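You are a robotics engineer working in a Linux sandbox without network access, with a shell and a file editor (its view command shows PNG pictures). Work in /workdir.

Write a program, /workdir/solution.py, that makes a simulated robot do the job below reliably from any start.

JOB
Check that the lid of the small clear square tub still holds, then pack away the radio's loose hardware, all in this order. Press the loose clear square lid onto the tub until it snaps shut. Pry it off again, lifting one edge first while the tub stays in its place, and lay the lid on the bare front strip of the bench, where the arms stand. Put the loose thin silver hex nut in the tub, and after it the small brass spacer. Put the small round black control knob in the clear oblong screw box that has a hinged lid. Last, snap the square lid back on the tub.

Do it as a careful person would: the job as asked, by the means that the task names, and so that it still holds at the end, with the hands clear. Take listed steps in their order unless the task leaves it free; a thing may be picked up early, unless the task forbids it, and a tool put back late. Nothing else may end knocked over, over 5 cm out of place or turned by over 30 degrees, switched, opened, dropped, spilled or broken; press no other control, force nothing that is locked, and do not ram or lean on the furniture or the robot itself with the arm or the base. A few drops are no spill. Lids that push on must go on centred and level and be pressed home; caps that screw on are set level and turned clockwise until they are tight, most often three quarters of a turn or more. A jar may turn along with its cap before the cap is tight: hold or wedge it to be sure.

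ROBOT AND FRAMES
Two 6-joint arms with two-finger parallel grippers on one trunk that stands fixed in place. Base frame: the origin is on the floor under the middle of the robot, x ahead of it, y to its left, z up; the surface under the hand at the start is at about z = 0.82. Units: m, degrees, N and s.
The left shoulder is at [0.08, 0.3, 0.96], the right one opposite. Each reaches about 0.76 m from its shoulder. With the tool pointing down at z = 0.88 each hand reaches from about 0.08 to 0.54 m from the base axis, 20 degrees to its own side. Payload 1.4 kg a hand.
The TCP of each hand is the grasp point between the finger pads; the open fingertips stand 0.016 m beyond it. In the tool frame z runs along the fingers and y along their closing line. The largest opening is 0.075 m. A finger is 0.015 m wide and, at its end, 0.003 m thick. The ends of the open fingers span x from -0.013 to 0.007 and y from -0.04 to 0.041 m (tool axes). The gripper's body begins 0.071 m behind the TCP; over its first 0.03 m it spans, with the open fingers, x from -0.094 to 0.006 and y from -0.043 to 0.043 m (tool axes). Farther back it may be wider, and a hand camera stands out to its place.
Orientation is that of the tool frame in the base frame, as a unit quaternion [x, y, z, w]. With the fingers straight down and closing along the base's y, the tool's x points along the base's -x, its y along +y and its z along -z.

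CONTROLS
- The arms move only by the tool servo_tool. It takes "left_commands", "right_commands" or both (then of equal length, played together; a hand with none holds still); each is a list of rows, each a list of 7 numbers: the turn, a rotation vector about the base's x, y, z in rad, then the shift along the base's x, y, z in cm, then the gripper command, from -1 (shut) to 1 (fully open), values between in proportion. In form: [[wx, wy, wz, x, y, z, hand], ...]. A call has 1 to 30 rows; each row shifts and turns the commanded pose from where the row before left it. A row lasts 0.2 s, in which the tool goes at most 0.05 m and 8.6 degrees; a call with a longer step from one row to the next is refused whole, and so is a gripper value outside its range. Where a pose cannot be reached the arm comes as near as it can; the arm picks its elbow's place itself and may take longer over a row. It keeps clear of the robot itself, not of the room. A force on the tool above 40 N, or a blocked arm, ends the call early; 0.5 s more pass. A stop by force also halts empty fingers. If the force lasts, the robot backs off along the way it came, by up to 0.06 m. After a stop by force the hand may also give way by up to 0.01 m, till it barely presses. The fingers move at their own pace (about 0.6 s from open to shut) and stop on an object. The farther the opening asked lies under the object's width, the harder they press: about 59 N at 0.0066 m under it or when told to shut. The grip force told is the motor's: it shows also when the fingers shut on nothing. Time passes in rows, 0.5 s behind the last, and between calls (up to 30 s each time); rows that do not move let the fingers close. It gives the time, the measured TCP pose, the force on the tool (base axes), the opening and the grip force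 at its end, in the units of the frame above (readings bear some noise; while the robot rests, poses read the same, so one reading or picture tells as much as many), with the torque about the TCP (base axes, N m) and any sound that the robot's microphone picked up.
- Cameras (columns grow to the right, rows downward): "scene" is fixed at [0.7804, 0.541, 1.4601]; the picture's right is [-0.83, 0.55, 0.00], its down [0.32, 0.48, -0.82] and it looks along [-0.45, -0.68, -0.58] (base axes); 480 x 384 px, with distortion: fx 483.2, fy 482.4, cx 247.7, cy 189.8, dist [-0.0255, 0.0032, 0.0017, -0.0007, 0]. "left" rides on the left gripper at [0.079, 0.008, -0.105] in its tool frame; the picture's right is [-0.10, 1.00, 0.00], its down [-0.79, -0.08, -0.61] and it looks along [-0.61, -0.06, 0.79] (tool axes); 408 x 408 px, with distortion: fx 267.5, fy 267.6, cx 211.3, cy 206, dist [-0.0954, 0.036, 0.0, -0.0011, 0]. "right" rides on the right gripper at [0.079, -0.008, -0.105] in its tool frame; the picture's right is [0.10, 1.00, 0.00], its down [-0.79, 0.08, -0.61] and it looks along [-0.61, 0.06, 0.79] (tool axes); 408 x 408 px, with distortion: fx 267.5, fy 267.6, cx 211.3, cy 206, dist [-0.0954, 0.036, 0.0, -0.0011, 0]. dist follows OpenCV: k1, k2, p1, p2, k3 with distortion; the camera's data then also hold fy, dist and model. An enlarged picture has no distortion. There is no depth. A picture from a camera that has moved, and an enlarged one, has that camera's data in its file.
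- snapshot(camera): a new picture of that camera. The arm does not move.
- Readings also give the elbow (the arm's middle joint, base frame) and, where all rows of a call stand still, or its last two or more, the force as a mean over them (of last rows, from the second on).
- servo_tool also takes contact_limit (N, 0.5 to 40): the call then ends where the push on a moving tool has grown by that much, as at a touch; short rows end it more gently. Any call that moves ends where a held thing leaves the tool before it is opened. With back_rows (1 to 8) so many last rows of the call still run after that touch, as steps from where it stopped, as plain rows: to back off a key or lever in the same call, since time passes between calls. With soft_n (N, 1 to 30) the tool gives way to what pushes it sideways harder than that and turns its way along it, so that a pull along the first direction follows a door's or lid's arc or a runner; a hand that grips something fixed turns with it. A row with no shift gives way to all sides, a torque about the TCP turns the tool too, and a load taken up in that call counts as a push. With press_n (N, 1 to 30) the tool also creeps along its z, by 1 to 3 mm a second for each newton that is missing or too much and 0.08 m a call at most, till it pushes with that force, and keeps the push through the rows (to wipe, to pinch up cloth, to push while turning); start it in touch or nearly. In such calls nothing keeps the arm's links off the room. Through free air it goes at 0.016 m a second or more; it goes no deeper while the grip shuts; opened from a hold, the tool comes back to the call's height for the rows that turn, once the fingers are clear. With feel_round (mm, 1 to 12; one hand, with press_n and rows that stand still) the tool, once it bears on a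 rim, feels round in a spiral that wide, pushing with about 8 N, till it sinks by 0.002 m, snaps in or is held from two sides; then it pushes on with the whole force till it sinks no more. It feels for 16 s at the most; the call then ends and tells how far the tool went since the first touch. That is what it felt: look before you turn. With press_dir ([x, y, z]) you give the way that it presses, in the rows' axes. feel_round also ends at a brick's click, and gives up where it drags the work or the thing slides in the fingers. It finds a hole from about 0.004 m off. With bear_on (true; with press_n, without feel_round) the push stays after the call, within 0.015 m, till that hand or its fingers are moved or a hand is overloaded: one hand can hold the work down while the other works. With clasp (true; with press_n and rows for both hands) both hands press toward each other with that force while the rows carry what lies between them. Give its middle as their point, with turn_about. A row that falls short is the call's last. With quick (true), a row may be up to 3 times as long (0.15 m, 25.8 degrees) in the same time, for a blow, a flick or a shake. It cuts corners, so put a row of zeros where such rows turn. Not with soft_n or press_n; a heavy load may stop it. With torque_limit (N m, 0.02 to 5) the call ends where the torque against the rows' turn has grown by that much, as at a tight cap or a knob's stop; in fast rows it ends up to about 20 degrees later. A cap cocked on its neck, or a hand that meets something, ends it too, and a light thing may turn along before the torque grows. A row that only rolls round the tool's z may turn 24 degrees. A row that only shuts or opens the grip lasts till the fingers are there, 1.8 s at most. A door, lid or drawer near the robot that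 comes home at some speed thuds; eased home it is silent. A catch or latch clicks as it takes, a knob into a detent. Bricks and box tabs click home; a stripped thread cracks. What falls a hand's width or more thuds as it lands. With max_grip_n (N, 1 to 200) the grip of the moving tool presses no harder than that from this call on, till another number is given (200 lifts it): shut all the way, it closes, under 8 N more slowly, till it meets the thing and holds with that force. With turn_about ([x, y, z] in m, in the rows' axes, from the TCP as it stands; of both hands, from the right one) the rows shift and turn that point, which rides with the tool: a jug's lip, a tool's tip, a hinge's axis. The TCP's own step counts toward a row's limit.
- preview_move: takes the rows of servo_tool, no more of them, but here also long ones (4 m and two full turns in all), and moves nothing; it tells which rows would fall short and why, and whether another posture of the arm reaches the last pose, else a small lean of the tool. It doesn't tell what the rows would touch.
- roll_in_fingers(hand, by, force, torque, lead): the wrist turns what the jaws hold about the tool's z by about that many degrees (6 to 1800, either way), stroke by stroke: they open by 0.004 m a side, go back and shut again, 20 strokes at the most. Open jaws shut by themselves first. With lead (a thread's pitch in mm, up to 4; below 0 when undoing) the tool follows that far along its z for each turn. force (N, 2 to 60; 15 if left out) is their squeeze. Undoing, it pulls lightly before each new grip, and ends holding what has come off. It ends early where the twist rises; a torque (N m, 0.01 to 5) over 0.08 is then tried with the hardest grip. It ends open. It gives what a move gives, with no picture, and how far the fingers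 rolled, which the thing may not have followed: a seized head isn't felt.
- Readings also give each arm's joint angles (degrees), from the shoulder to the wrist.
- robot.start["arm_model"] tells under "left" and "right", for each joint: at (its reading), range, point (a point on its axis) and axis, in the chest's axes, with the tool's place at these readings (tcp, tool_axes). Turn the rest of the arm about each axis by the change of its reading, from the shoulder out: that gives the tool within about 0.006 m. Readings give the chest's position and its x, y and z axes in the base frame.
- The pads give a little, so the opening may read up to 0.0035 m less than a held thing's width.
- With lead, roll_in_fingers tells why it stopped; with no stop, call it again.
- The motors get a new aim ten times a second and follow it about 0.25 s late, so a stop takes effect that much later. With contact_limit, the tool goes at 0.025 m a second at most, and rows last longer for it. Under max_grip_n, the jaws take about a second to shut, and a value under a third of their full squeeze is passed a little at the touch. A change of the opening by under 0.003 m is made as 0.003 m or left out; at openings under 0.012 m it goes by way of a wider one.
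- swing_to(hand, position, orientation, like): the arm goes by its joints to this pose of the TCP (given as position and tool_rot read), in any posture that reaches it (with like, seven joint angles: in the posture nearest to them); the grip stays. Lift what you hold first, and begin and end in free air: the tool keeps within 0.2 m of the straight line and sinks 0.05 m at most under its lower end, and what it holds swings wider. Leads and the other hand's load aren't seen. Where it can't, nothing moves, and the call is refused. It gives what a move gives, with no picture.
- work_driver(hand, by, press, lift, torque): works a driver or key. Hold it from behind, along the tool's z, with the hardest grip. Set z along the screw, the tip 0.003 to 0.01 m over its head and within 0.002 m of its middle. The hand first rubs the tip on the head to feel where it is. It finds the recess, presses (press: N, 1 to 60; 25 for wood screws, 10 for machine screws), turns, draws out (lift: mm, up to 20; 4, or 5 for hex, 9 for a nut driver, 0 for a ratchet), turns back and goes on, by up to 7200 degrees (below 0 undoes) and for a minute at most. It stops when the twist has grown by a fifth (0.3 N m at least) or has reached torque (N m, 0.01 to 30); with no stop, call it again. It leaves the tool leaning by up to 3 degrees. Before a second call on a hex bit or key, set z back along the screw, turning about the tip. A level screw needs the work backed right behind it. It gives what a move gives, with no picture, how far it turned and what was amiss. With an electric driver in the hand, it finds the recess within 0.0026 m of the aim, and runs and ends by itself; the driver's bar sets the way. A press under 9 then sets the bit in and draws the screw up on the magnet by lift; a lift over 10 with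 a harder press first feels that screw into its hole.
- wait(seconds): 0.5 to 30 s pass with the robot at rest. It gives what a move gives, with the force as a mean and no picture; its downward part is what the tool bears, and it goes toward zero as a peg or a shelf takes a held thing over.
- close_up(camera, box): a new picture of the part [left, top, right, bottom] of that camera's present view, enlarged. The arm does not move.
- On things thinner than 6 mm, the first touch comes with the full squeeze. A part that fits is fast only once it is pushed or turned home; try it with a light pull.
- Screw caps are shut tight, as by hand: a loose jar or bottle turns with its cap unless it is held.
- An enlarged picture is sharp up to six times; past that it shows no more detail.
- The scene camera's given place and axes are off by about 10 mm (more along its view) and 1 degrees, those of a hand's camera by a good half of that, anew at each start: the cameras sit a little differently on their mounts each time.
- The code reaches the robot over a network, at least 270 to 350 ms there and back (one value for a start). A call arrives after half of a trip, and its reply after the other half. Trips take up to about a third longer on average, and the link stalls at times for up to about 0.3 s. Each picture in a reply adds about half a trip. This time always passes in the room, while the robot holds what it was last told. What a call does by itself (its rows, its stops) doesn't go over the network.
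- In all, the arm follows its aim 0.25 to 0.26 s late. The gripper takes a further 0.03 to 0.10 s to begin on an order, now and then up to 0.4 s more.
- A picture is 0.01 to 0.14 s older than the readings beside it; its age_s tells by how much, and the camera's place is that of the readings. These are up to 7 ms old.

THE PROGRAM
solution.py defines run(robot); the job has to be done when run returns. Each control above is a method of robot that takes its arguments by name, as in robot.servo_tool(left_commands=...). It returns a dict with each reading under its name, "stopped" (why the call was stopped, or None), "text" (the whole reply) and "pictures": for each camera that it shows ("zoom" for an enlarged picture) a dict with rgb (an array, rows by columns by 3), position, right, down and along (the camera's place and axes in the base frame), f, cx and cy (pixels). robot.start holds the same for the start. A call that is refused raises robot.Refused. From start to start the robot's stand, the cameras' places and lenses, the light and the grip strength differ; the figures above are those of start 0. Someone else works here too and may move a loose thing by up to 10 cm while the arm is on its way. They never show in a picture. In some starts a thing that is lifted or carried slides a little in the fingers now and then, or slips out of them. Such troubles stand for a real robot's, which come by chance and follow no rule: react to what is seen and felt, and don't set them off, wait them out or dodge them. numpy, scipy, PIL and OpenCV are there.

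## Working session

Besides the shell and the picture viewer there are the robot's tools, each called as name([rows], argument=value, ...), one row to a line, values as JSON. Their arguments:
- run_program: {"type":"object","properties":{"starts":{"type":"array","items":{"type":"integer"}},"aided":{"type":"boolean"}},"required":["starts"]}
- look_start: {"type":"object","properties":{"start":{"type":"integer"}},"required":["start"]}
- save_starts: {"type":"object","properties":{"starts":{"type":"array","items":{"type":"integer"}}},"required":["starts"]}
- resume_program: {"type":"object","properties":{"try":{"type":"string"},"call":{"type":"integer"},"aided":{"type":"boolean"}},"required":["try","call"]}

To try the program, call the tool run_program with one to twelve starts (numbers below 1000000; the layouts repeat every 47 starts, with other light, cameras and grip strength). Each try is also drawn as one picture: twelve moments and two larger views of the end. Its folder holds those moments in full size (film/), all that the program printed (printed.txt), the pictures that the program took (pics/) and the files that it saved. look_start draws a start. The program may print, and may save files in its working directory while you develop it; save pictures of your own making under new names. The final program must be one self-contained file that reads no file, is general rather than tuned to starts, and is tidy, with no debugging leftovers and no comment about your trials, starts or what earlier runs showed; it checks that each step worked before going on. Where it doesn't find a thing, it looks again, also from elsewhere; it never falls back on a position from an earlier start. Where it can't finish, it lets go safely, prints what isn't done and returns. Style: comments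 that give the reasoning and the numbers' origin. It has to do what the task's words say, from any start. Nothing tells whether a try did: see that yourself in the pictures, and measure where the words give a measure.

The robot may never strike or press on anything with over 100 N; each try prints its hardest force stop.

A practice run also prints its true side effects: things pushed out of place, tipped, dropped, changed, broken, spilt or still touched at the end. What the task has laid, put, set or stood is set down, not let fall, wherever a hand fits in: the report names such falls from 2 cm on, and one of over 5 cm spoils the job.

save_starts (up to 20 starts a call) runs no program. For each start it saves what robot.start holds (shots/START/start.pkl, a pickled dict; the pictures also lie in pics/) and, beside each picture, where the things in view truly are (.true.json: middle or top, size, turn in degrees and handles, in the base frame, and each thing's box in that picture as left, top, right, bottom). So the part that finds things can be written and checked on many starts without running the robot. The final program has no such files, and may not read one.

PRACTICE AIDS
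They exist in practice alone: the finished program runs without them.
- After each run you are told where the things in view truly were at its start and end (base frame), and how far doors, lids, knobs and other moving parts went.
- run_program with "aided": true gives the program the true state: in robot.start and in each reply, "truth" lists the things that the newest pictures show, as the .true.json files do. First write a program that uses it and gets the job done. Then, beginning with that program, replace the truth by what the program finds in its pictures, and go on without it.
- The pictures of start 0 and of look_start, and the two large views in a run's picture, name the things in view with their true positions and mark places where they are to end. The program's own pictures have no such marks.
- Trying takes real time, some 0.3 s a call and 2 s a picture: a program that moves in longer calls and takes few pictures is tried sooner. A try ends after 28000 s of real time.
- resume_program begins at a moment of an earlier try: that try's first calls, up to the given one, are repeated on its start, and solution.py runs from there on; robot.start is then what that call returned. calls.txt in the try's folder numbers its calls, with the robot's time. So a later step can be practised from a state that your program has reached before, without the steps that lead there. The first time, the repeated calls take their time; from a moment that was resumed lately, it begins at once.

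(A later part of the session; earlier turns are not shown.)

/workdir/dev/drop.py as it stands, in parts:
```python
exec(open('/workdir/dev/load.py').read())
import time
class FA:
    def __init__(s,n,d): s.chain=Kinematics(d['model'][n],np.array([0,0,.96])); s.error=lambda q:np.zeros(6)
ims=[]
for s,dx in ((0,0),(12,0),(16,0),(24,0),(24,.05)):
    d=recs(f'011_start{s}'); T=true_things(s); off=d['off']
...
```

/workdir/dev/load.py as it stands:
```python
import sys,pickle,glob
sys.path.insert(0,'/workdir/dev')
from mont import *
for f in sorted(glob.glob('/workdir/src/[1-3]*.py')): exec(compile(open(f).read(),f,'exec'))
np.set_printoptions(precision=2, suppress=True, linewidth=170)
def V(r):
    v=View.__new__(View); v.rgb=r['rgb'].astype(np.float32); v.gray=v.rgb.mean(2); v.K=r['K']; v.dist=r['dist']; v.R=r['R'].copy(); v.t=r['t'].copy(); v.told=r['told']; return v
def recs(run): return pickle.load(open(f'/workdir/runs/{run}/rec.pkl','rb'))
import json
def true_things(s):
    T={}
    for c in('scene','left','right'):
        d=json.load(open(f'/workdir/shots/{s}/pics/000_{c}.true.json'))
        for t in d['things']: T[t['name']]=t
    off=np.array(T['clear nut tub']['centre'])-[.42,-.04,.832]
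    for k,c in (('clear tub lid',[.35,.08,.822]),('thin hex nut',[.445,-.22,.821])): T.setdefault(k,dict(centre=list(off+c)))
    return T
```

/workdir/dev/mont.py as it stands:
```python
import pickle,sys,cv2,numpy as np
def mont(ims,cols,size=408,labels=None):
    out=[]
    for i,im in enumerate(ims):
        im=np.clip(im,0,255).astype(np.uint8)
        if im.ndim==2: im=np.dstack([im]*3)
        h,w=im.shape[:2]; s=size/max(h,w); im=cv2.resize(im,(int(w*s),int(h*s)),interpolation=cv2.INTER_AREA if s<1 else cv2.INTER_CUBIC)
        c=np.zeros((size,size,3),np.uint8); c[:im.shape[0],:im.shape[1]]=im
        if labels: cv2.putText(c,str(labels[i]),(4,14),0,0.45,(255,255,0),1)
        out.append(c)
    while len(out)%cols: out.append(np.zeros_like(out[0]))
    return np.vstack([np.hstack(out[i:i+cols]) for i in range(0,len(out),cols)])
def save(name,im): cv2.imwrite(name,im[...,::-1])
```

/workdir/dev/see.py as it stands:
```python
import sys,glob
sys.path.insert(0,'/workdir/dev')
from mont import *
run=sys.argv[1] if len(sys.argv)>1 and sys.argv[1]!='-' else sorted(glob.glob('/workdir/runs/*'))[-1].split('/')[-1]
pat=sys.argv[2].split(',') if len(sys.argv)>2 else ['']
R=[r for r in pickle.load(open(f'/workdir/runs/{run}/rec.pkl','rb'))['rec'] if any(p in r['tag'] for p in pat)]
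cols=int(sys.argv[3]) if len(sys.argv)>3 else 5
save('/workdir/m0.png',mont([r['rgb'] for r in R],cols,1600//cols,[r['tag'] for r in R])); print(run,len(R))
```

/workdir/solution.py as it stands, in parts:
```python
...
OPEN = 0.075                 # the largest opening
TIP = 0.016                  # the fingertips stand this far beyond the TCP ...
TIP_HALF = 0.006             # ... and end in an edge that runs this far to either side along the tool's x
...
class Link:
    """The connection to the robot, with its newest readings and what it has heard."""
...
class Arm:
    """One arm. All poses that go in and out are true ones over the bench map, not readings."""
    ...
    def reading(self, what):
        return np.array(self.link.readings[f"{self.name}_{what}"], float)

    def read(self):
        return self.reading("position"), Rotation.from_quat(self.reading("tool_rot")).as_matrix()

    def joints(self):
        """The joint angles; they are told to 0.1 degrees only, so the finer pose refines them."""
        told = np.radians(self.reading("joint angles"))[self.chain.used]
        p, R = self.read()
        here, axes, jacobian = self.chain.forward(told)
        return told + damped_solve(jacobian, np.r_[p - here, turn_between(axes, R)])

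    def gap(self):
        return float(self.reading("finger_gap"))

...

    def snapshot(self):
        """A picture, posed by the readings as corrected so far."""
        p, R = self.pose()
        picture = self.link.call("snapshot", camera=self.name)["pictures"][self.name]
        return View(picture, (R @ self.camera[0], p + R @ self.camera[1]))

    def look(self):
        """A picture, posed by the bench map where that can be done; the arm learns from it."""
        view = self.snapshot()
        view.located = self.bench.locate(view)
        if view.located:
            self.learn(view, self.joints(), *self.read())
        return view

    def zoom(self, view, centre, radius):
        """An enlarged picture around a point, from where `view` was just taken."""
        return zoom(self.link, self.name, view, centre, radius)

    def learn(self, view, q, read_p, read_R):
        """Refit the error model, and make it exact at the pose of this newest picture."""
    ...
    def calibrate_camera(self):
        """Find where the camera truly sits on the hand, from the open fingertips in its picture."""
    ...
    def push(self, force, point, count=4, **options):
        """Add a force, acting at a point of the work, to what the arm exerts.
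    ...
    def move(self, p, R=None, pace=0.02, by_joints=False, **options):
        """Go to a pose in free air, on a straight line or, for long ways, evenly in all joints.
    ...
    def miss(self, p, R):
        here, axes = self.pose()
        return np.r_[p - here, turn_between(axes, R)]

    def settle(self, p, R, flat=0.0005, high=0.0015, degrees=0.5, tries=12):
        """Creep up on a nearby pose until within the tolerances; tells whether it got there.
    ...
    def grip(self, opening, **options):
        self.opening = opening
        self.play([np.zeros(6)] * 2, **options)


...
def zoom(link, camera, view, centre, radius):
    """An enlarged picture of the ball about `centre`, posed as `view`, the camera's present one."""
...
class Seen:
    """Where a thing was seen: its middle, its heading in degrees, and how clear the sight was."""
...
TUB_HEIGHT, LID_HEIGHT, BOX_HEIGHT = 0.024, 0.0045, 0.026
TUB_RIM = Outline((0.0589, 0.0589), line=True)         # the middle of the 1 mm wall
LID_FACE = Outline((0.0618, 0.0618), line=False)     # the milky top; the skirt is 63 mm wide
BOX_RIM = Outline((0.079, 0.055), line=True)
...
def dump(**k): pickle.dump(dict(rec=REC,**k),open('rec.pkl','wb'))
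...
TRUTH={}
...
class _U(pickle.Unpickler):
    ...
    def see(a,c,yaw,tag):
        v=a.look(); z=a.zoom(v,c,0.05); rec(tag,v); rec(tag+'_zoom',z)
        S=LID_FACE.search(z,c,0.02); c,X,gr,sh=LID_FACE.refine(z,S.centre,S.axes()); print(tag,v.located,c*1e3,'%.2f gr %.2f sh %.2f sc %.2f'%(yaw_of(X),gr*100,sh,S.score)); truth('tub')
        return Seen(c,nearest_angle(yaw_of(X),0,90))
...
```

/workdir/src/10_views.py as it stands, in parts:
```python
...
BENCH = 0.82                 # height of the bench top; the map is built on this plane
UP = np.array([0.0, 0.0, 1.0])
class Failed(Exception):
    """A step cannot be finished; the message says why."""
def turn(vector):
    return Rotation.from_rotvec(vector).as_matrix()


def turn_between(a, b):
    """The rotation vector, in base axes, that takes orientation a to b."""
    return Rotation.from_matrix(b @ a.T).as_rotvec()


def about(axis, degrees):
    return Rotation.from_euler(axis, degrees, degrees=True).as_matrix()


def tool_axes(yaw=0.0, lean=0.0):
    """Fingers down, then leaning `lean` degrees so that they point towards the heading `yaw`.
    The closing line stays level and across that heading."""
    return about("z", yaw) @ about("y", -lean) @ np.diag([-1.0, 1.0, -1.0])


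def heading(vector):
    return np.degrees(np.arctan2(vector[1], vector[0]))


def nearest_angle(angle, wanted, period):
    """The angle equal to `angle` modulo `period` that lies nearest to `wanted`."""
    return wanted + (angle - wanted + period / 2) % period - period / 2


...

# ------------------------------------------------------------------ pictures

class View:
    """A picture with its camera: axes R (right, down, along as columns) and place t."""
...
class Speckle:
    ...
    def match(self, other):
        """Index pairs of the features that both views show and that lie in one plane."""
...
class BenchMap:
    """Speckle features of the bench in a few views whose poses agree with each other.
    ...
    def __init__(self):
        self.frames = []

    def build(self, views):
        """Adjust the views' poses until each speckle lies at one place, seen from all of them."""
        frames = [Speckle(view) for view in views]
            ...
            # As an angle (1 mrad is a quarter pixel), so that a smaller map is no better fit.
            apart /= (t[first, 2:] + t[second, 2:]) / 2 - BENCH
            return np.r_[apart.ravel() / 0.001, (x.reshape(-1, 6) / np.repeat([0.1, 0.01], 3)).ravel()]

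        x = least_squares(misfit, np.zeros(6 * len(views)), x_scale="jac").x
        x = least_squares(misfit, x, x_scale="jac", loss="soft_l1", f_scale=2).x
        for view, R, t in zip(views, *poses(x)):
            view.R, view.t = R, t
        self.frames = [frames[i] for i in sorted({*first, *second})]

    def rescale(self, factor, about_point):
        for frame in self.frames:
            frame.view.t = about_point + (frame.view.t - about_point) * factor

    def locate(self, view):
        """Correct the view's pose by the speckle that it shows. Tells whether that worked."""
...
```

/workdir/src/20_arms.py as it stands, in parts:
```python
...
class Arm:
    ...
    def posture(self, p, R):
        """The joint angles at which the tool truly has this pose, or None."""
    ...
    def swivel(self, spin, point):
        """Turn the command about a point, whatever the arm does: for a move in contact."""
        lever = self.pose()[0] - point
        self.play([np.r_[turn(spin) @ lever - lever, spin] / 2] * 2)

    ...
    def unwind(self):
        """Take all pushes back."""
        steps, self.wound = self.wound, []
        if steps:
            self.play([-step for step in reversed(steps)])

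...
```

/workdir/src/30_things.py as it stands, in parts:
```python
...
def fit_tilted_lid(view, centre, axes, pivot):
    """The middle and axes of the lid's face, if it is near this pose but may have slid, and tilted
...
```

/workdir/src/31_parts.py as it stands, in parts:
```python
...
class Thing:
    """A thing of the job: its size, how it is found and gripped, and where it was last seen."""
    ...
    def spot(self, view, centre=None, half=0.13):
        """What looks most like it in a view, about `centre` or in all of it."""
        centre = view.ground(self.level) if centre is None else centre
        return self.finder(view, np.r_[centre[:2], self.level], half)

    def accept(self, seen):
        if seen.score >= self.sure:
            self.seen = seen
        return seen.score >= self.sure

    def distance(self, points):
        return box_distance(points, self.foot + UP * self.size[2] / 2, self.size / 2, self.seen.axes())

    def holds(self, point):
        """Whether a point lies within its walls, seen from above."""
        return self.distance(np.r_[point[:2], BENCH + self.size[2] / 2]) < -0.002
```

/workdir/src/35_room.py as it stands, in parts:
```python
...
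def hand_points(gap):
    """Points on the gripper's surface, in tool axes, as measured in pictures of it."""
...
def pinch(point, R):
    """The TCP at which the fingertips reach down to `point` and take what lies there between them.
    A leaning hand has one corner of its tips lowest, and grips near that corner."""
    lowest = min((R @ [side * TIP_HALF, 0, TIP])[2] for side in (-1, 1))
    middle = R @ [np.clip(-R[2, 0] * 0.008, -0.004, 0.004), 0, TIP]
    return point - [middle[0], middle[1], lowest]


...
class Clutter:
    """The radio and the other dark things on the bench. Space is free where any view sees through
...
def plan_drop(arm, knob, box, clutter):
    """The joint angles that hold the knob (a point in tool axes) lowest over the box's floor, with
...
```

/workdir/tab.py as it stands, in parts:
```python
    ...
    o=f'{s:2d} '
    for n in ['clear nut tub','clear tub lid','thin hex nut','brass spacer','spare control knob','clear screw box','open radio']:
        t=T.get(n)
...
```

```bash
cd /workdir; cat > src/40_job.py <<'E'


# ------------------------------------------------------------------ the job

# Where the left hand looks from (x, y, lean), 0.13 m over the bench; the right hand mirrors them.
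# Together they see all that the hands can reach, and each shares speckle with its neighbours.
LOOKOUTS = [(0.36, 0.28, 0), (0.29, 0.27, 0), (0.29, 0.10, 0), (0.40, 0.10, 10), (0.48, 0.11, 22), (0.47, 0.27, 15)]
HOVER = 0.045                # of the fingertips over the bench: above the tub, with the bench in clear view
SHUT_HEIGHT = 0.0252         # of the tub with its lid snapped on; a loose lid lies 3 mm higher
TRIES = 4                    # of each step


def lookouts(arm):
    return [(np.array([x, y * arm.side, 0.95]), tool_axes(0, lean)) for x, y, lean in LOOKOUTS]


def hover(point, R, height=HOVER):
    """A TCP over a point, and a little past it so that the fingers do not hide what lies there."""
    return pinch(point + UP * height + np.cross(R[:, 1], UP) * 0.015, R)


def pry_grips(shut, along, edge):
    """The poses of the hand that lifts the lid's edge towards `edge`, and of the one that holds the tub.

    They come from the two ends of `along`, leaning 45 degrees, which leaves 13 mm between their
    bodies. The lifter's tips end 2 mm under the lid's skirt. The lid overhangs the tub, so the holder
    is rolled by 12 degrees: one pad takes the wall low down under the edge that is to rise, the
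    other the opposite side at the lid's height."""
    corner = np.array([TIP_HALF, 0, TIP])
    lifter = tool_axes(heading(-along), 45)
    holder = turn(np.cross(UP, edge) * np.radians(12)) @ tool_axes(heading(along), 45)
    low, high = edge * 0.03 + UP * 0.004, -edge * 0.0315 + UP * 0.0245
    middle = low - holder[:, 1] * ((low - high) @ holder[:, 1]) / 2
    return ((shut.foot + along * 0.021 + UP * 0.0185 - lifter @ corner, lifter),
            (shut.foot - along * 0.02 + middle - holder @ corner, holder))


class Load:
    """A thing in a hand: where its foot is and how it is turned, in tool axes."""

    def __init__(self, thing, arm, foot, axes):
        p, R = arm.pose()
        self.thing, self.foot, self.axes = thing, R.T @ (foot - p), R.T @ axes

    def pose_for(self, foot, yaw):
        """The tool's pose that has the thing level at this place."""
        R = about("z", yaw) @ self.axes.T
        return foot - R @ self.foot, R

    def points(self):
        return self.foot + np.array(list(product((-0.5, 0, 0.5), (-0.5, 0, 0.5), [0]))) * self.thing.size @ self.axes.T


class Job:
    def __init__(self, link):
        self.link, self.bench = link, BenchMap()
        self.arms = [Arm(name, link, self.bench) for name in ("left", "right")]
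        self.parked = {arm: False for arm in self.arms}
        square = range(0, 360, 90)
        self.tub = Thing("tub", (0.06, 0.06, TUB_HEIGHT), TUB_HEIGHT, TUB_RIM.find, 0.55)
        self.shut = Thing("shut tub", (0.063, 0.063, SHUT_HEIGHT), SHUT_HEIGHT, LID_FACE.find, 0.65)
        self.lid = Thing("lid", (0.063, 0.063, LID_HEIGHT), LID_HEIGHT, LID_FACE.find, 0.8, [(a, 0.063) for a in square])
        self.nut = Thing("nut", (0.016, 0.016, 0.002), 0.002, find_nut, 0.6, [(a, 0.014) for a in range(0, 360, 60)])
        self.spacer = Thing("spacer", (0.02, 0.006, 0.006), 0.003, find_spacer, 0.76,
                            [(a, 0.02 if a % 180 else 0.006) for a in square])
        self.knob = Thing("knob", (0.017, 0.017, 0.014), 0.007, find_knob, 0.78, [(a, 0.017) for a in range(0, 360, 20)])
        self.box = Thing("screw box", (0.081, 0.057, BOX_HEIGHT), BOX_HEIGHT, BOX_RIM.find, 0.5)
        self.loose = [self.tub, self.lid, self.nut, self.spacer, self.knob]
        self.clutter = self.scene = self.front = None
        self.snapped = False

    # ---- looking

    def survey(self):
        """Map the bench, learn how the arms' readings err, and find everything."""
        shots = []
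        for arm in self.arms:
            arm.grip(OPEN)
            for number, pose in enumerate(lookouts(arm)):
                self.go(arm, *pose)
                if number == 0:
                    arm.calibrate_camera()
                shots.append((arm, pose, arm.snapshot(), arm.joints(), *arm.read()))
            self.park(arm)
        views = [shot[2] for shot in shots]
        self.bench.build(views)
        shots = [shot for shot in shots if any(frame.view is shot[2] for frame in self.bench.frames)]
        views = [shot[2] for shot in shots]

        # The map's scale comes from the readings, to 1.5 %. The tub's size in a sharp picture mends it.
        seen, (arm, pose, *_) = max(((self.tub.spot(shot[2]), shot) for shot in shots), key=lambda pair: pair[0].score)
        self.learn_from(shots)
        self.go(arm, *pose)
        view = arm.look()
        seen = self.tub.spot(arm.zoom(view, seen.centre, 0.05), seen.centre, 0.01)
        if view.located and seen.score > 0.8:
            self.bench.rescale(1 - seen.rise[2] / (view.t[2] - seen.centre[2]), np.r_[seen.centre[:2], BENCH])
            self.learn_from(shots)
        self.park(arm)

        self.locate_scene_camera()
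        for thing in self.loose:
            if not thing.accept(max((thing.spot(view) for view in views), key=lambda seen: seen.score)):
                self.find(thing)
        behind = [self.scene_view([0.7, y, BENCH]) for y in (0, -0.18, 0.18)]
        if not self.box.accept(max((self.box.spot(view) for view in behind), key=lambda seen: seen.score)):
            self.find(self.box)
        self.clutter = Clutter(views + behind + [self.scene], self.loose)
        self.front = np.percentile(self.bench.shared[:, 0], 0.5)

    def learn_from(self, shots):
        for arm in self.arms:
            arm.errors = []
        for arm, _, *sight in shots:
            arm.learn(*sight)

    def locate_scene_camera(self):
        self.scene = View(self.link.call("snapshot", camera="scene")["pictures"]["scene"])
        for y in (0, -0.12, 0.12):
            view = zoom(self.link, "scene", self.scene, np.array([0.45, y, BENCH]), 0.1)
            if self.bench.locate(view):
                self.scene.R, self.scene.t = view.R, view.t
                return

    def scene_view(self, centre, radius=0.13):
        return zoom(self.link, "scene", self.scene, np.array(centre), radius)

    def watch(self, arm, thing):
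        """Look for a thing with a hand's camera: closely where it was, else all over the picture."""
        view = arm.look()
        if thing.seen:
            close = arm.zoom(view, thing.seen.centre, thing.size[0] * 0.65 + 0.015)
            if thing.accept(thing.spot(close, thing.seen.centre, 0.015)):
                if not view.located:                 # then its size tells the camera's height
                    arm.rest[:3] -= thing.seen.rise
                return True
        return thing.accept(thing.spot(view))

    def find(self, thing):
        """Look for a thing that is not where it was: with the scene camera, then from all lookouts."""
        last = thing.foot if thing.seen else np.array([0.45, 0, BENCH])
        if thing.accept(thing.spot(self.scene_view(last), last)):
            return
        places = [(arm, p, R) for arm in self.arms for p, R in lookouts(arm)]
        for arm, p, R in sorted(places, key=lambda place: np.linalg.norm(place[1] - last)):
            self.travel(arm, p, R)
            if self.watch(arm, thing):
                return
        raise Failed(f"the {thing.name} is nowhere to be seen")

    def still_there(self, arm, thing):
        """Look at a thing from above it; if it has gone elsewhere, find it, and say no."""
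        before = thing.seen
        if not self.watch(arm, thing):
            self.find(thing)
            return False
        return np.linalg.norm(thing.seen.centre - before.centre) < 0.012

    # ---- moving

    def clearance(self, points, skip=()):
        held = [arm.load.thing for arm in self.arms if arm.load]
        distances = [thing.distance(points) for thing in self.loose if thing.seen and thing not in [*skip, *held]]
        return np.min(distances + [self.clutter.distance(points) if self.clutter else points[:, 2] - BENCH - 0.05])

    def rate(self, arm, p, R, gap, skip=()):
        """How good a pose is for work: up to 1 each for room in the joints and about the hand."""
        room = arm.room(p, R)
        if room > 2:
            room = min(room, arm.room(hover(p, R), R))
        if room <= 2:
            return -np.inf
        return min(room / 20, 1) + min(self.clearance(hand_points(gap) @ R.T + p, skip) / 0.012, 1)

    def go(self, arm, p, R):
        self.parked[arm] = False
        arm.move(p, R, pace=0.03, by_joints=True)

    def travel(self, arm, p, R, alone=True):
        """Go up, across at the lowest height that clears everything, and down to a pose."""
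        for other in self.arms:
            if alone and other is not arm:
                self.park(other)
        body = np.r_[hand_points(arm.gap()), arm.load.points() if arm.load else np.zeros((0, 3))]
        for height in (0.035, 0.05, 0.07, 0.1):
            ends = [(place + UP * max(0, BENCH + height - place[2] - (body @ axes[2]).min()), axes)
                    for place, axes in (arm.pose(), (p, R))]
            postures = [arm.posture(*end) for end in ends]
            if any(q is None for q in postures):
                continue
            swept = np.concatenate([body @ axes.T + place for place, axes in map(arm.pose_at, np.linspace(*postures, 15))])
            if min(self.clearance(swept), swept[:, 2].min() - BENCH - 0.01) > 0.01:
                break
        if ends[0][0][2] > arm.pose()[0][2] + 0.001:
            arm.move(*ends[0], pace=0.015)
        self.go(arm, *ends[1])
        if ends[1][0][2] > p[2]:
            arm.move(p, R, pace=0.015)
        self.check_load(arm)

    def park(self, arm):
        """Out of the other arm's way and out of the scene camera's sight of the work."""
        if not self.parked[arm]:
            self.travel(arm, np.array([0.3, 0.36 * arm.side, 0.95]), tool_axes(), alone=False)
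            self.parked[arm] = True

    # ---- holding

    def check_load(self, arm):
        if arm.load and arm.gap() < arm.load.thing.size[1] * 0.9 - 0.003:
            raise Failed(f"the {arm.load.thing.name} has slipped out of the fingers")

    def release(self, arm, opening):
        """Open the fingers; the thing is then taken to lie under them."""
        if arm.load:
            p, R = arm.pose()
            thing, place = arm.load.thing, p + R @ arm.load.foot
            thing.seen = Seen([*place[:2], thing.level], heading(R @ arm.load.axes[:, 0]))
        arm.load = None
        arm.grip(min(opening, OPEN))

    def choose_grip(self, thing, arms, leans, goals):
        """The arm, the hand's axes and the width that serve best both here and at one of the goals."""
        options = []
        for arm, lean in product(arms, leans):
            there = goals(arm, lean)
            for angle, width in thing.grips if there > -np.inf else ():
                R = tool_axes(thing.seen.yaw + angle, lean)
                here = self.rate(arm, pinch(thing.foot, R), R, min(width + 0.014, OPEN), [thing])
                # Among equals: the lean named first, the narrower grip, the nearer arm.
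                liking = -0.005 * abs(lean - leans[0]) - 5 * width + 0.3 * arm.side * thing.foot[1]
                options.append((here + there + liking, arm, angle, lean, width))
        if not options or max(option[0] for option in options) == -np.inf:
            raise Failed(f"no hand can take the {thing.name} and bring it to its place")
        return max(options, key=lambda option: option[0])[1:]

    def pick(self, thing, leans, goals, arms=None, above=-0.005, force=20):
        """Take a thing from the bench with the fingertips this far above it. A command below the bench
        presses them on it with 2 N or so, which a flat thing needs. Returns the arm."""
        for _ in range(TRIES):
            arm, angle, lean, width = self.choose_grip(thing, arms or self.arms, leans, goals)
            yaw = thing.seen.yaw + angle
            arm.grip(OPEN)
            self.travel(arm, hover(thing.foot, tool_axes(yaw, lean)), tool_axes(yaw, lean))
            if self.still_there(arm, thing):
                break
        else:
            raise Failed(f"the {thing.name} cannot be made out from close by")
        if self.tub.holds(thing.foot):
            raise Failed(f"the {thing.name} lies in the tub")
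        R = tool_axes(nearest_angle(thing.seen.yaw, yaw, 360 / len(thing.grips)), lean)
        arm.grip(min(width + 0.014, OPEN))
        near = pinch(thing.foot + UP * max(above, 0.004), R)
        arm.move(near + UP * 0.015, R)
        arm.move(near, R, pace=0.006)
        arm.settle(near, R, flat=0.001, degrees=0.7)
        if above < 0:
            arm.move(pinch(thing.foot + UP * above, R), R, pace=0.003)
        arm.grip(0.0, max_grip_n=force)
        if not width - 0.0035 < arm.gap() < width + 0.004:
            raise Failed(f"the fingers have not caught the {thing.name}")
        arm.load = Load(thing, arm, thing.foot, thing.seen.axes())
        arm.load.foot[1] = 0                         # the closing fingers centre it
        return arm

    def lay_down(self, arm):
        """Lay what a hand holds on a free place of the bench's bare front strip."""
        load, (here, axes) = arm.load, arm.pose()
        yaw, options = heading(axes @ load.axes[:, 0]), []
        for back, y, swing in product((0.085, 0.11), np.arange(-0.24, 0.25, 0.04), (0, -20, 20)):
            foot = np.array([self.front + back, y, BENCH])
            p, R = load.pose_for(foot + UP * 0.001, yaw + swing)
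            p = p + UP * max(0, pinch(foot + UP * 0.001, R)[2] - p[2])       # the tips may stand out below it
            # 0.08 m from all else leaves room for the open fingers, and for two hands at the tub.
            free = min(self.clearance(np.array([foot + UP * 0.002])) / 0.08, 1)
            score = self.rate(arm, p, R, OPEN) + 2 * free - np.linalg.norm(p - here) - 8 * back - 0.003 * abs(swing)
            options.append((score, p, R))
        _, p, R = max(options, key=lambda option: option[0])
        self.travel(arm, p + UP * 0.015, R)
        arm.look()
        arm.move(p, R, pace=0.005)
        self.release(arm, arm.gap() + 0.012)
        arm.move(p + UP * HOVER, R)

    def let_go(self):
        """Bring both hands to rest, empty and clear of everything, from whatever they were doing."""
        for arm in self.arms:
            arm.unwind()
            if arm.load and arm.gap() < arm.load.thing.size[1] * 0.9 - 0.003:
                self.release(arm, 0.012)
            elif not arm.load and arm.opening == 0:
                arm.grip(min(arm.gap() + 0.012, OPEN))
        for arm in sorted(self.arms, key=lambda arm: bool(arm.load)):
            if arm.load:
                self.lay_down(arm)
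            self.park(arm)
            arm.grip(OPEN)

    # ---- the steps

    def over_tub(self, arm, lean, gap, yaws):
        """The best rating, and the hand's axes, for reaching down to the tub at one of these headings."""
        point = self.tub.foot + UP * (TUB_HEIGHT if gap > 0.06 else 0.004)
        options = [tool_axes(self.tub.seen.yaw + yaw, lean) for yaw in yaws]
        return max(((self.rate(arm, pinch(point, R), R, gap, [self.tub]), R) for R in options), key=lambda pair: pair[0])

    def close_tub(self):
        """Take the lid and press it on the tub till it snaps."""
        if not self.snapped:
            arm = self.pick(self.lid, (25, 15, 35), lambda arm, lean: self.over_tub(arm, lean, OPEN, range(0, 360, 90))[0],
                            force=40)
            for _ in range(3):
                if self.press_on(arm):
                    break
            else:
                raise Failed("the lid does not snap on")
            self.snapped = True
            self.release(arm, OPEN)
            p, R = arm.pose()
            arm.move(hover(self.tub.foot + UP * TUB_HEIGHT, R, 0.035), R)
            self.shut.seen = Seen(self.tub.foot + UP * SHUT_HEIGHT, self.tub.seen.yaw)
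            self.watch(arm, self.shut)

    def measure_lid(self, arm, view):
        """Bring the lid's pose in the hand up to date."""
        (p, R), load = arm.pose(), arm.load
        axes = R @ load.axes
        top = p + R @ load.foot + axes[:, 2] * LID_HEIGHT
        close = arm.zoom(view, top, 0.052)
        fit = fit_tilted_lid(close, top, axes, R[:, 1])
        if fit is None:
            raise Failed("the lid sits askew in the fingers")
        arm.load = Load(self.lid, arm, fit[0] - fit[1][:, 2] * LID_HEIGHT, fit[1])
        return close

    def press_on(self, arm):
        """Centre the held lid over the tub and press. Tells whether it snapped."""
        def above(height):
            return arm.load.pose_for(self.tub.foot + UP * (TUB_HEIGHT + height), nearest_angle(self.tub.seen.yaw, yaw, 90))

        for _ in range(TRIES):
            yaw = max(self.tub.seen.yaw + np.arange(0, 360, 90),
                      key=lambda yaw: self.rate(arm, *arm.load.pose_for(self.tub.foot + UP * TUB_HEIGHT, yaw), OPEN, [self.tub]))
            p, R = above(0.025)
            self.travel(arm, p + np.cross(R[:, 1], UP) * 0.015, R)
            if self.still_there(arm, self.tub):
                break
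        else:
            raise Failed("the tub cannot be made out from close by")
        # From here the tub's rim shows through the lid, so one picture measures both.
        arm.move(*above(0.012), pace=0.01)
        close = self.measure_lid(arm, arm.look())
        seen = self.tub.spot(close, self.tub.foot, 0.004)
        if seen.score > 0.7:
            self.tub.seen = seen
        arm.move(*above(0.002), pace=0.004)
        arm.settle(*above(0.002))
        arm.settle(*above(-0.0005), high=0.001)
        # It takes 12 to 16 N; a lid that has not snapped at twice that stands on the rim.
        self.link.heard = ""
        for _ in range(7):
            snapped = "snap" in self.link.heard
            arm.push(-UP * 4, self.tub.foot + UP * TUB_HEIGHT)
            if snapped or arm.pose()[0][2] < above(-0.022)[0][2]:
                break
        snapped = "snap" in self.link.heard
        arm.unwind()
        return snapped

    def open_tub(self):
        """Pry the lid off and lay it on the front strip."""
        if self.snapped:
            arm = self.pry()
        else:
            arm = self.pick(self.lid, (25, 15, 35), lambda arm, lean: 0, force=40)
        self.lay_down(arm)
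        self.check_on_bench(arm, self.lid)

    def check_on_bench(self, arm, thing):
        R = tool_axes(heading(np.cross(arm.pose()[1][:, 1], UP)), 25)
        self.travel(arm, hover(thing.foot, R), R)
        if not self.watch(arm, thing):
            self.find(thing)
        if thing.foot[0] > self.front + 0.15:
            raise Failed(f"the {thing.name} does not lie on the front strip")

    def pry(self):
        """One hand holds the tub while the other rolls the lid up about one edge. Returns the latter."""
        def grips():
            axes = about("z", nearest_angle(self.shut.seen.yaw, yaw, 90))
            return pry_grips(self.shut, axes[:, 0], axes[:, 1] * side)

        options = []
        for yaw, side, (lifter, holder) in product(nearest_angle(self.shut.seen.yaw, 90, 90) + np.array([0, 180]), (-1, 1),
                                                   (self.arms, self.arms[::-1])):
            score = min(self.rate(arm, *pose, OPEN, [self.tub, self.lid]) for arm, pose in zip((lifter, holder), grips()))
            options.append((score + 0.05 * lifter.side, yaw, side, lifter, holder))
        score, yaw, side, lifter, holder = max(options, key=lambda option: option[0])
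        if score == -np.inf:
            raise Failed("the two hands cannot both reach the tub")
        # Each hand goes by its own sight of the lid, in which its own errors cancel.
        poses = []
        for number, arm in enumerate((lifter, holder)):
            p, R = grips()[number]
            self.travel(arm, p + UP * 0.055 - np.cross(R[:, 1], UP) * 0.02, R, alone=arm is lifter)
            there = self.still_there(arm, self.shut)
            self.tub.seen = Seen(self.shut.foot + UP * TUB_HEIGHT, self.shut.seen.yaw)
            if not there:
                raise Failed("the tub has been moved")
            poses.append(grips()[number])
        for arm, (p, R) in zip((lifter, holder), poses):
            arm.move(p - R[:, 2] * 0.025, R)
            arm.move(p, R, pace=0.008)
            arm.settle(p, R, flat=0.001, high=0.001, degrees=1)
        # The lifter shuts first: the holder's slanted grip would tip a tub that stands free.
        lifter.grip(0.0, max_grip_n=200)
        holder.grip(0.0, max_grip_n=30)
        if min(lifter.gap(), holder.gap()) < 0.055:
            raise Failed("the fingers have not caught the tub")
        load = Load(self.lid, lifter, self.shut.foot + UP * (SHUT_HEIGHT - LID_HEIGHT), self.shut.seen.axes())
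        along, edge, _ = about("z", nearest_angle(self.shut.seen.yaw, yaw, 90)).T * [[1], [side], [1]]
        holder.push(-UP * 10, self.shut.foot + edge * 0.015 - along * 0.01)
        self.link.heard = ""
        for step in range(8):
            lifter.swivel(np.cross(edge, UP) * np.radians(4), self.shut.foot - edge * 0.03 + UP * TUB_HEIGHT)
            if step >= 4 and "pop" in self.link.heard:
                break
        else:
            raise Failed("the lid does not come off")
        self.snapped, lifter.load = False, load
        p, R = lifter.pose()
        lifter.move(p + UP * 0.02 + along * 0.005, R, pace=0.007)
        holder.unwind()
        holder.grip(OPEN)
        p, R = holder.pose()
        holder.move(p - R[:, 2] * 0.04, R, pace=0.01)
        return lifter

    def pack(self, part, offset):
        """Put a small part on the tub's floor, this far from its middle so that the parts lie apart."""
        yaws = range(-180, 180, 30)
        if part in self.loose and not self.tub.holds(part.foot):
            arm = self.pick(part, (10, 0, 20, 30, 40), lambda arm, lean: self.over_tub(arm, lean, 0.025, yaws)[0])
            lean = np.degrees(np.arccos(-arm.pose()[1][2, 2]))
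            for _ in range(TRIES):
                R = self.over_tub(arm, lean, 0.025, yaws)[1]
                self.travel(arm, hover(self.tub.foot, R), R)
                if self.still_there(arm, self.tub):
                    break
            else:
                raise Failed("the tub cannot be made out from close by")
            # The floor is 1 mm thick and the hand comes to rest within 1.5 mm: 2 mm of fall are left.
            p = pinch(self.tub.foot + R[:, 1] * offset + UP * 0.0035, R)
            arm.move(p + UP * 0.03, R)
            arm.move(p, R, pace=0.006)
            arm.settle(p, R, flat=0.003, degrees=2)
            self.check_load(arm)
            self.release(arm, arm.gap() + 0.008)
            arm.move(p + UP * 0.035, R, pace=0.01)
            arm.grip(OPEN)
            arm.move(hover(self.tub.foot, R), R)
            if not self.watch(arm, part):
                self.find(part)
            if not self.tub.holds(part.foot):
                raise Failed(f"the {part.name} has not landed in the tub")
        self.loose.remove(part)

    def pack_knob(self):
        """Put the knob in the screw box, from as low as the hand can get."""
        knob, box = self.knob, self.box
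        plans = [(plan_drop(arm, np.array([0, 0, 0.012]), box, self.clutter), arm) for arm in self.arms]
        reach = {arm: -40 * plan[2] for plan, arm in plans if plan and plan[2] < 0.05}
        # Held by its upper part, it stands out beyond the tips, which adds to the reach.
        arm = self.pick(knob, (25, 15, 35, 45), lambda arm, lean: reach[arm], list(reach), above=0.004)
        plan = plan_drop(arm, arm.load.foot + arm.load.axes[:, 2] * 0.007, box, self.clutter)
        if plan is None:
            raise Failed("the screw box is out of reach")
        p, R, _ = plan
        self.travel(arm, p + UP * 0.05, R)
        arm.move(p + UP * 0.012, R, pace=0.008)
        arm.settle(p + UP * 0.012, R, flat=0.002, high=0.003, degrees=1, tries=4)
        arm.move(p, R, pace=0.004)
        arm.settle(p, R, flat=0.002, degrees=1, tries=4)
        self.check_load(arm)
        self.release(arm, 0.027)
        arm.move(p + UP * 0.06, R, pace=0.01)
        self.park(arm)
        seen = knob.spot(self.scene_view(box.foot, 0.06), box.foot, 0.04)
        if seen.score < 0.5 or not box.holds(seen.centre):
            raise Failed("the knob has not landed in the screw box")
        self.loose.remove(knob)

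    def steps(self):
        return [("look over the bench", self.survey),
                ("snap the lid on the tub", self.close_tub),
                ("pry the lid off and lay it on the front strip", self.open_tub),
                ("put the nut in the tub", lambda: self.pack(self.nut, -0.008)),
                ("put the spacer in the tub", lambda: self.pack(self.spacer, 0.008)),
                ("put the knob in the screw box", self.pack_knob),
                ("snap the lid back on the tub", self.close_tub)]

    def attempt(self, name, step):
        """Do a step, beginning anew after each mishap. Tells whether it got done."""
        for _ in range(TRIES):
            try:
                step()
                return True
            except (Failed, self.link.robot.Refused) as trouble:
                print(f"Trouble while trying to {name}: {trouble}.")
                self.come_to_rest()
        return False

    def come_to_rest(self):
        for _ in range(2):                           # a thing may slip while it is being laid down
            try:
                return self.let_go()
            except (Failed, self.link.robot.Refused) as trouble:
                print(f"Trouble while letting go: {trouble}.")


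def run(robot):
    job = Job(Link(robot))
    steps = job.steps()
    while steps and job.attempt(*steps[0]):
        steps.pop(0)
    job.come_to_rest()
    print("Not done: " + "; ".join(name for name, _ in steps) + "." if steps else "All done.")
E
python3 - <<'E'
s=open('/workdir/src/10_views.py').read()
s=s.replace('''        self.frames = []

    def build''','''        self.frames = []
        self.shared = None                           # places on the bench that two views have shown

    def build''')
s=s.replace('''        self.frames = [frames[i] for i in sorted({*first, *second})]
''','''        self.frames = [frames[i] for i in sorted({*first, *second})]
        self.shared = np.concatenate([frames[i].places()[m[:, 0]] for i, _, m in links])
''')
open('/workdir/src/10_views.py','w').write(s)
E
cat > dev/log.py <<'E'


# ================= dev harness
import pickle, time, traceback, os
np.set_printoptions(precision=1, suppress=True, linewidth=200)
REC=[]; TRUTH={}; T0=time.time(); LINK=[None]
NAMES={'tub':'clear nut tub','shut tub':'clear tub lid','lid':'clear tub lid','nut':'thin hex nut','spacer':'brass spacer','knob':'spare control knob','screw box':'clear screw box'}
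def now(): l=LINK[0]; return f"#{l.count} {l.readings['time_s']:.0f}s"
def rec(tag,view,**k):
    REC.append(dict(tag=f"{LINK[0].count}{tag}",rgb=view.rgb.astype(np.uint8),K=view.K,dist=view.dist,R=view.R.copy(),t=view.t.copy(),told=view.told,truth=dict(TRUTH),**k))
def tr(name):
    t=TRUTH.get(NAMES[name]); return f"[true {np.array(t['centre'])*1e3} y{t.get('yaw')} t{t.get('tilt')} z{t.get('foot_top_z')}]" if t else ''
_call=Link.call
def call(s,name,**k):
    r=_call(s,name,**k); s.count=getattr(s,'count',0)+1
    for t in r.get('truth') or []: TRUTH[t['name']]=t
    if r.get('heard'): print('  ',now(),'HEARD',r['heard'])
    if r.get('stopped'): print('  ',now(),'STOPPED',r['stopped'])
    for line in r.get('text','').split('\n'):
        if any(w in line.lower() for w in ('short','reach','slid','left the')): print('   text:',line[:200])
    return r
Link.call=call; Link.count=0
def wrap(cls,name,before=None,after=None):
    f=getattr(cls,name) if cls else globals()[name]
    def g(*a,**k):
        if before: before(*a,**k)
        r=f(*a,**k)
        if after: after(r,*a,**k)
        return r
    g.__name__=name
    if cls: setattr(cls,name,g)
    else: globals()[name]=g
def rel(a,p,R):
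    m=-a.miss(p,R); return f"{m[:3]*1e3} {np.degrees(m[3:])}"
def pose(a):
    p,R=a.pose(); return f"{a.name[0]} {p*1e3} h{heading(np.cross(R[:,1],UP)):.0f} l{np.degrees(np.arccos(-R[2,2])):.0f} tip{(p[2]+min((R@[s*TIP_HALF,0,TIP])[2] for s in(-1,1))-BENCH)*1e3:.1f}"
def a_look(v,a): rec('look'+a.name[0],v); (not v.located) and print('  ',now(),'NOT LOCATED',pose(a))
wrap(Arm,'look',after=a_look)
wrap(None,'zoom',after=lambda v,link,cam,*a:rec('zoom'+cam[0],v))
wrap(Arm,'snapshot')
wrap(Thing,'accept',after=lambda ok,t,s:print('  ',now(),'see',t.name,'ok' if ok else 'NO',f"{s.score:.2f} {s.centre*1e3} y{s.yaw:.1f} rise{s.rise[2]*1e3:.1f}",tr(t.name)))
wrap(Arm,'settle',after=lambda ok,a,p,R,**k:print('  ',now(),'settle',a.name[0],bool(ok),rel(a,p,R)))
wrap(Arm,'grip',after=lambda r,a,o,**k:o<.07 and print('  ',now(),f'grip {o*1e3:.0f} gap {a.gap()*1e3:.1f}',pose(a),'F',a.reading('wrist_force')))
wrap(Arm,'push',after=lambda r,a,*x:print('  ',now(),'push',pose(a),'F',a.reading('wrist_force')))
wrap(Arm,'unwind',before=lambda a:setattr(a,'_w',bool(a.wound)),after=lambda r,a:a._w and print('  ',now(),'unwound',pose(a),'F',a.reading('wrist_force')))
def peek(*names):
    if TRUTH and JOB[0].scene: JOB[0].scene_view(JOB[0].tub.foot,.08); return ' '.join(tr(n) for n in names)
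    return ''
wrap(Arm,'swivel',after=lambda r,a,*x:print('  ',now(),'swivel',a.reading('wrist_torque'),peek('tub','lid') if PEEK else ''))
wrap(Job,'travel',after=lambda r,j,a,p,R,**k:print('  ',now(),'at',pose(a),'miss',rel(a,p,R)))
wrap(Job,'choose_grip',after=lambda r,j,t,*a:print('  ',now(),'grip plan',t.name,r[0].name,r[1:]))
wrap(Job,'find',before=lambda j,t:print('  ',now(),'FIND',t.name))
wrap(Job,'measure_lid',before=lambda j,a,v:setattr(a,'_l',a.load),after=lambda r,j,a,v:print('  ',now(),'lid in hand moved',(a.load.foot-a._l.foot)*1e3,np.degrees(turn_between(a._l.axes,a.load.axes)),'est',(a.pose()[0]+a.pose()[1]@a.load.foot)*1e3,tr('lid')))
wrap(BenchMap,'rescale',before=lambda b,f,p:print('   rescale %.4f'%f,len(b.frames)))
wrap(None,'plan_drop',after=lambda r,a,k,*x:print('  ',now(),'drop plan',a.name,k*1e3,r and ('fall %.0f'%(r[2]*1e3),(r[0]+r[1]@k)*1e3,np.degrees(a.posture(*r[:2])) if a.posture(*r[:2]) is not None else None)))
def b_release(j,a,o):
    if a.load and TRUTH and PEEK:
        p,R=a.pose(); c=p+R@(a.load.foot+a.load.axes[:,2]*a.load.thing.size[2]/2); j.scene_view(c,.08); print('  ',now(),'release',a.load.thing.name,'est',c*1e3,tr(a.load.thing.name))
wrap(Job,'release',before=b_release)
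class _P(pickle.Pickler):
    def persistent_id(s,o):
        if o is s.robot: return 'robot'
        if isinstance(o,dict) and 'pictures' in o: return 'readings'
        n=getattr(o,'__name__',None)
        if callable(o) and n and globals().get(n) is o and getattr(o,'__module__','')==Link.__module__: return 'c:'+n
class _U(pickle.Unpickler):
    def persistent_load(s,k): return s.robot if k=='robot' else s.robot.start if k=='readings' else globals()[k[2:]]
View.__getstate__=lambda s:{k:(np.zeros(v.shape,np.uint8) if k=='gray' else v) for k,v in s.__dict__.items() if k!='rgb'}
JOB=[None]; PEEK=True; RESUME=None; STOP=99
def run(robot):
    first=0
    if RESUME:
        u=_U(open(RESUME,'rb')); u.robot=robot; job,first=u.load(); TRUTH.update({t['name']:t for t in robot.start.get('truth') or []})
    else: job=Job(Link(robot))
    LINK[0]=job.link; JOB[0]=job; left=[]
    try:
        steps=job.steps()
        for i in range(first,min(STOP,len(steps))):
            print(now(),'=== STEP',i,steps[i][0],'real %.0f'%(time.time()-T0))
            if i:
                with open(f's{i}.ck','wb') as f: p=_P(f,4); p.robot=robot; p.dump((job,i))
            if not job.attempt(*steps[i]): left=steps[i:]; break
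            if i==0: print('   front',job.front)
        job.come_to_rest()
        print(now(),'NOT DONE' if left else 'ALL DONE','real %.0f'%(time.time()-T0))
    except Exception: print(traceback.format_exc())
    finally:
        for r in REC: r['rgb']=cv2.imencode('.png',r['rgb'])[1]
        pickle.dump(dict(rec=REC),open('rec.pkl','wb'))
E
cat > mk.sh <<'E'
#!/bin/bash
# mk.sh [dev settings]  -> dev build;   mk.sh final -> clean build
cd /workdir
if [ "$1" = final ]; then cat src/[0-4]*.py > solution.py; else cat src/[0-4]*.py dev/log.py > solution.py; echo "$1" >> solution.py; fi
python3 -m py_compile solution.py
E
chmod +x mk.sh; ./mk.sh
python3 - <<'E'
s=open('/workdir/dev/load.py').read()
s=s.replace("def recs(run): return pickle.load(open(f'/workdir/runs/{run}/rec.pkl','rb'))","""def recs(run):
    d=pickle.load(open(glob.glob(f'/workdir/runs/{run}*/rec.pkl')[0],'rb'))
    for r in d['rec']:
        if r['rgb'].ndim<3: r['rgb']=cv2.imdecode(r['rgb'],1)
    return d""").replace("[1-3]*","[0-4]*")
open('/workdir/dev/load.py','w').write(s)
open('/workdir/dev/see.py','w').write('''exec(open('/workdir/dev/load.py').read())
import re
R=recs(sys.argv[1])['rec']; lo,hi=int(sys.argv[2]),int(sys.argv[3]); cols=int(sys.argv[4]) if len(sys.argv)>4 else 5
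R=[r for r in R if lo<=int(re.match(r'\\d+',r['tag'])[0])<=hi and (len(sys.argv)<6 or sys.argv[5] in r['tag'])]
save('/workdir/m0.png',mont([r['rgb'] for r in R],cols,min(1500//cols,480),[r['tag'] for r in R])); print(len(R))
''')
E
```

```text
(no output)
```

run_program(starts=[24], aided=true)

```text
start 24: the program ran to its end; ended at 417 s after 261 calls; force stops 0; side effects: none; picture: runs/018_start24/film.png
truly, at the start (base frame, m): clear nut tub middle [0.42, -0.04, 0.832], turned -90.0 degrees; thin hex nut middle [0.445, -0.22, 0.821], turned -90.0 degrees; brass spacer middle [0.465, 0.08, 0.823], turned -90.0 degrees; spare control knob middle [0.54, 0.14, 0.827], turned -90.0 degrees; clear screw box middle [0.723, -0.014, 0.834], turned -72.0 degrees; tester's sliding jaw middle [0.584, 0.286, 0.842], slid to -0.0 (shut 0.0, open 0.006); black AA cell middle [0.555, 0.41, 0.829], turned 2.0 degrees; cell tester middle [0.599, 0.32, 0.833], turned -90.0 degrees; purple AA cell middle [0.555, 0.43, 0.829], turned 0.0 degrees; orange AA cell middle [0.555, 0.45, 0.829], turned -2.0 degrees; blue cell tray middle [0.555, 0.46, 0.827], turned -90.0 degrees; clear tub lid middle [0.35, 0.08, 0.822], turned -90.0 degrees; red AA cell middle [0.555, 0.47, 0.829], turned 2.0 degrees; battery pack middle [0.605, -0.207, 0.829], turned -89.0 degrees; back cover middle [0.61, -0.216, 0.824], turned -89.0 degrees; blue AA cell middle [0.555, 0.49, 0.829], turned 0.0 degrees
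truly, at the end (base frame, m): clear nut tub middle [0.417, -0.03, 0.832], turned -116.0 degrees; thin hex nut middle [0.445, -0.22, 0.821], turned -90.0 degrees; brass spacer middle [0.465, 0.08, 0.823], turned -90.0 degrees; spare control knob middle [0.54, 0.14, 0.827], turned -90.0 degrees; clear screw box middle [0.723, -0.014, 0.834], turned -72.0 degrees; black AA cell middle [0.555, 0.41, 0.829], turned 2.0 degrees; purple AA cell middle [0.555, 0.43, 0.829], turned 0.0 degrees; orange AA cell middle [0.555, 0.45, 0.829], turned -2.0 degrees; blue cell tray middle [0.555, 0.46, 0.827], turned -90.0 degrees; red AA cell middle [0.555, 0.47, 0.829], turned 2.0 degrees; blue AA cell middle [0.555, 0.49, 0.829], turned 0.0 degrees; tester's sliding jaw middle [0.584, 0.286, 0.842], slid to -0.0 (shut 0.0, open 0.006); green AA cell middle [0.555, 0.51, 0.829], turned -2.0 degrees; cell tester middle [0.599, 0.32, 0.833], turned -90.0 degrees; battery pack middle [0.605, -0.207, 0.829], turned -89.0 degrees; green filter board middle [0.6, -0.53, 0.826], turned -82.0 degrees
truly, parts that move: tester's sliding jaw slides from 0 (shut) to 6 (open) mm: -0 at the start, -0 to -0 on the way, -0 at the end; clear screw box lid turns from 0 (shut) to 175 (open) degrees: 95 at the start, 95 to 95 on the way, 95 at the end
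l46 tip8.5 F [-2.7 -0.5 -1.4]
   #208 335s at l [302.5 357.4 952.2] h-1 l1 tip116.1 miss [ 2.5 -2.6  2.2] [ 0.3  0.9 -0.7]
   #211 341s at r [ 303.1 -364.4  956.1] h-1 l1 tip120.1 miss [ 3.1 -4.4  6.1] [-0.6 -0.1 -0.7]
   #213 347s at l [432.7  16.7 909.1] h-103 l45 tip73.5 miss [1.8 2.4 0.1] [ 0.3  0.1 -0.2]
   #215 347s see shut tub ok 0.87 [419.9 -28.3 845.2] y72.1 rise-1.0 [true [419. -31. 843.] y-108.0 t0 z[0.841, 0.845]]
   #216 352s at r [407.2 -75.8 898.8] h71 l45 tip63.4 miss [ 0.  -2.7 -2.2] [-1.3  0.7 -0.5]
   #218 352s see shut tub ok 0.92 [417.8 -33.  845.2] y71.8 rise-1.5 [true [419. -31. 843.] y-108.0 t0 z[0.841, 0.845]]
   #226 363s settle l True [ 0.3 -0.8  0.1] [-0.2 -0.1  0.1]
   #231 370s settle r True [-0.1 -0.  -0.8] [ 0.1  0.4 -0.3]
   #232 372s grip 0 gap 62.1 l [429.1  -2.8 854.8] h-108 l45 tip19.3 F [0.8 0.2 0.3]
   #233 378s grip 0 gap 62.9 r [411.5 -59.1 845.5] h71 l46 tip10.2 F [ 0.2  0.6 -2.1]
   #234 380s push r [410.9 -60.9 842.4] h71 l45 tip7.1 F [-2.2 -1.5 11.1]
   #235 381s swivel [ 0.3  0.8 -0.1] [true [418. -30. 832.] y-108.0 t1 z[0.82, 0.845]] [true [418. -30. 843.] y-108.0 t2 z[0.84, 0.846]]
   #237 383s swivel [ 0.4  1.3 -0.1] [true [417. -29. 834.] y-107.0 t3 z[0.82, 0.847]] [true [417. -29. 844.] y-107.0 t4 z[0.84, 0.849]]
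   #239 385s swivel [0.2 0.9 0. ] [true [416. -28. 835.] y-107.0 t7 z[0.82, 0.851]] [true [415. -28. 846.] y-106.0 t7 z[0.84, 0.852]]
   #241 387s swivel [0.3 1.1 0.1] [true [415. -28. 837.] y-107.0 t11 z[0.82, 0.854]] [true [413. -27. 848.] y-107.0 t11 z[0.839, 0.856]]
   #243 389s swivel [0.3 1.  0.1] [true [414. -27. 839.] y-107.0 t14 z[0.82, 0.858]] [true [412. -27. 849.] y-107.0 t15 z[0.839, 0.859]]
   #245 391s swivel [0.3 0.7 0.1] [true [413. -27. 840.] y-108.0 t18 z[0.819, 0.861]] [true [410. -26. 851.] y-107.0 t19 z[0.838, 0.863]]
   #247 393s swivel [0.2 0.7 0.1] [true [414. -28. 842.] y-108.0 t23 z[0.819, 0.865]] [true [410. -27. 852.] y-108.0 t23 z[0.838, 0.867]]
   #249 396s swivel [ 0.4  1.  -0.1] [true [415. -28. 843.] y-108.0 t26 z[0.819, 0.868]] [true [410. -27. 853.] y-108.0 t27 z[0.837, 0.87]]
Trouble while trying to pry the lid off and lay it on the front strip: the lid does not come off.
   #252 399s unwound r [407.6 -56.7 843.1] h72 l46 tip7.9 F [-2.7  0.4 -2.6]
   #255 407s at l [301.3 358.7 951.4] h1 l1 tip115.3 miss [ 1.3 -1.3  1.4] [-0.3  1.2  0.5]
   #258 413s at r [ 307.2 -364.1  956. ] h-0 l1 tip120.0 miss [ 7.2 -4.1  6. ] [-1.  -0.1 -0.5]
#261 417s NOT DONE real 775
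```

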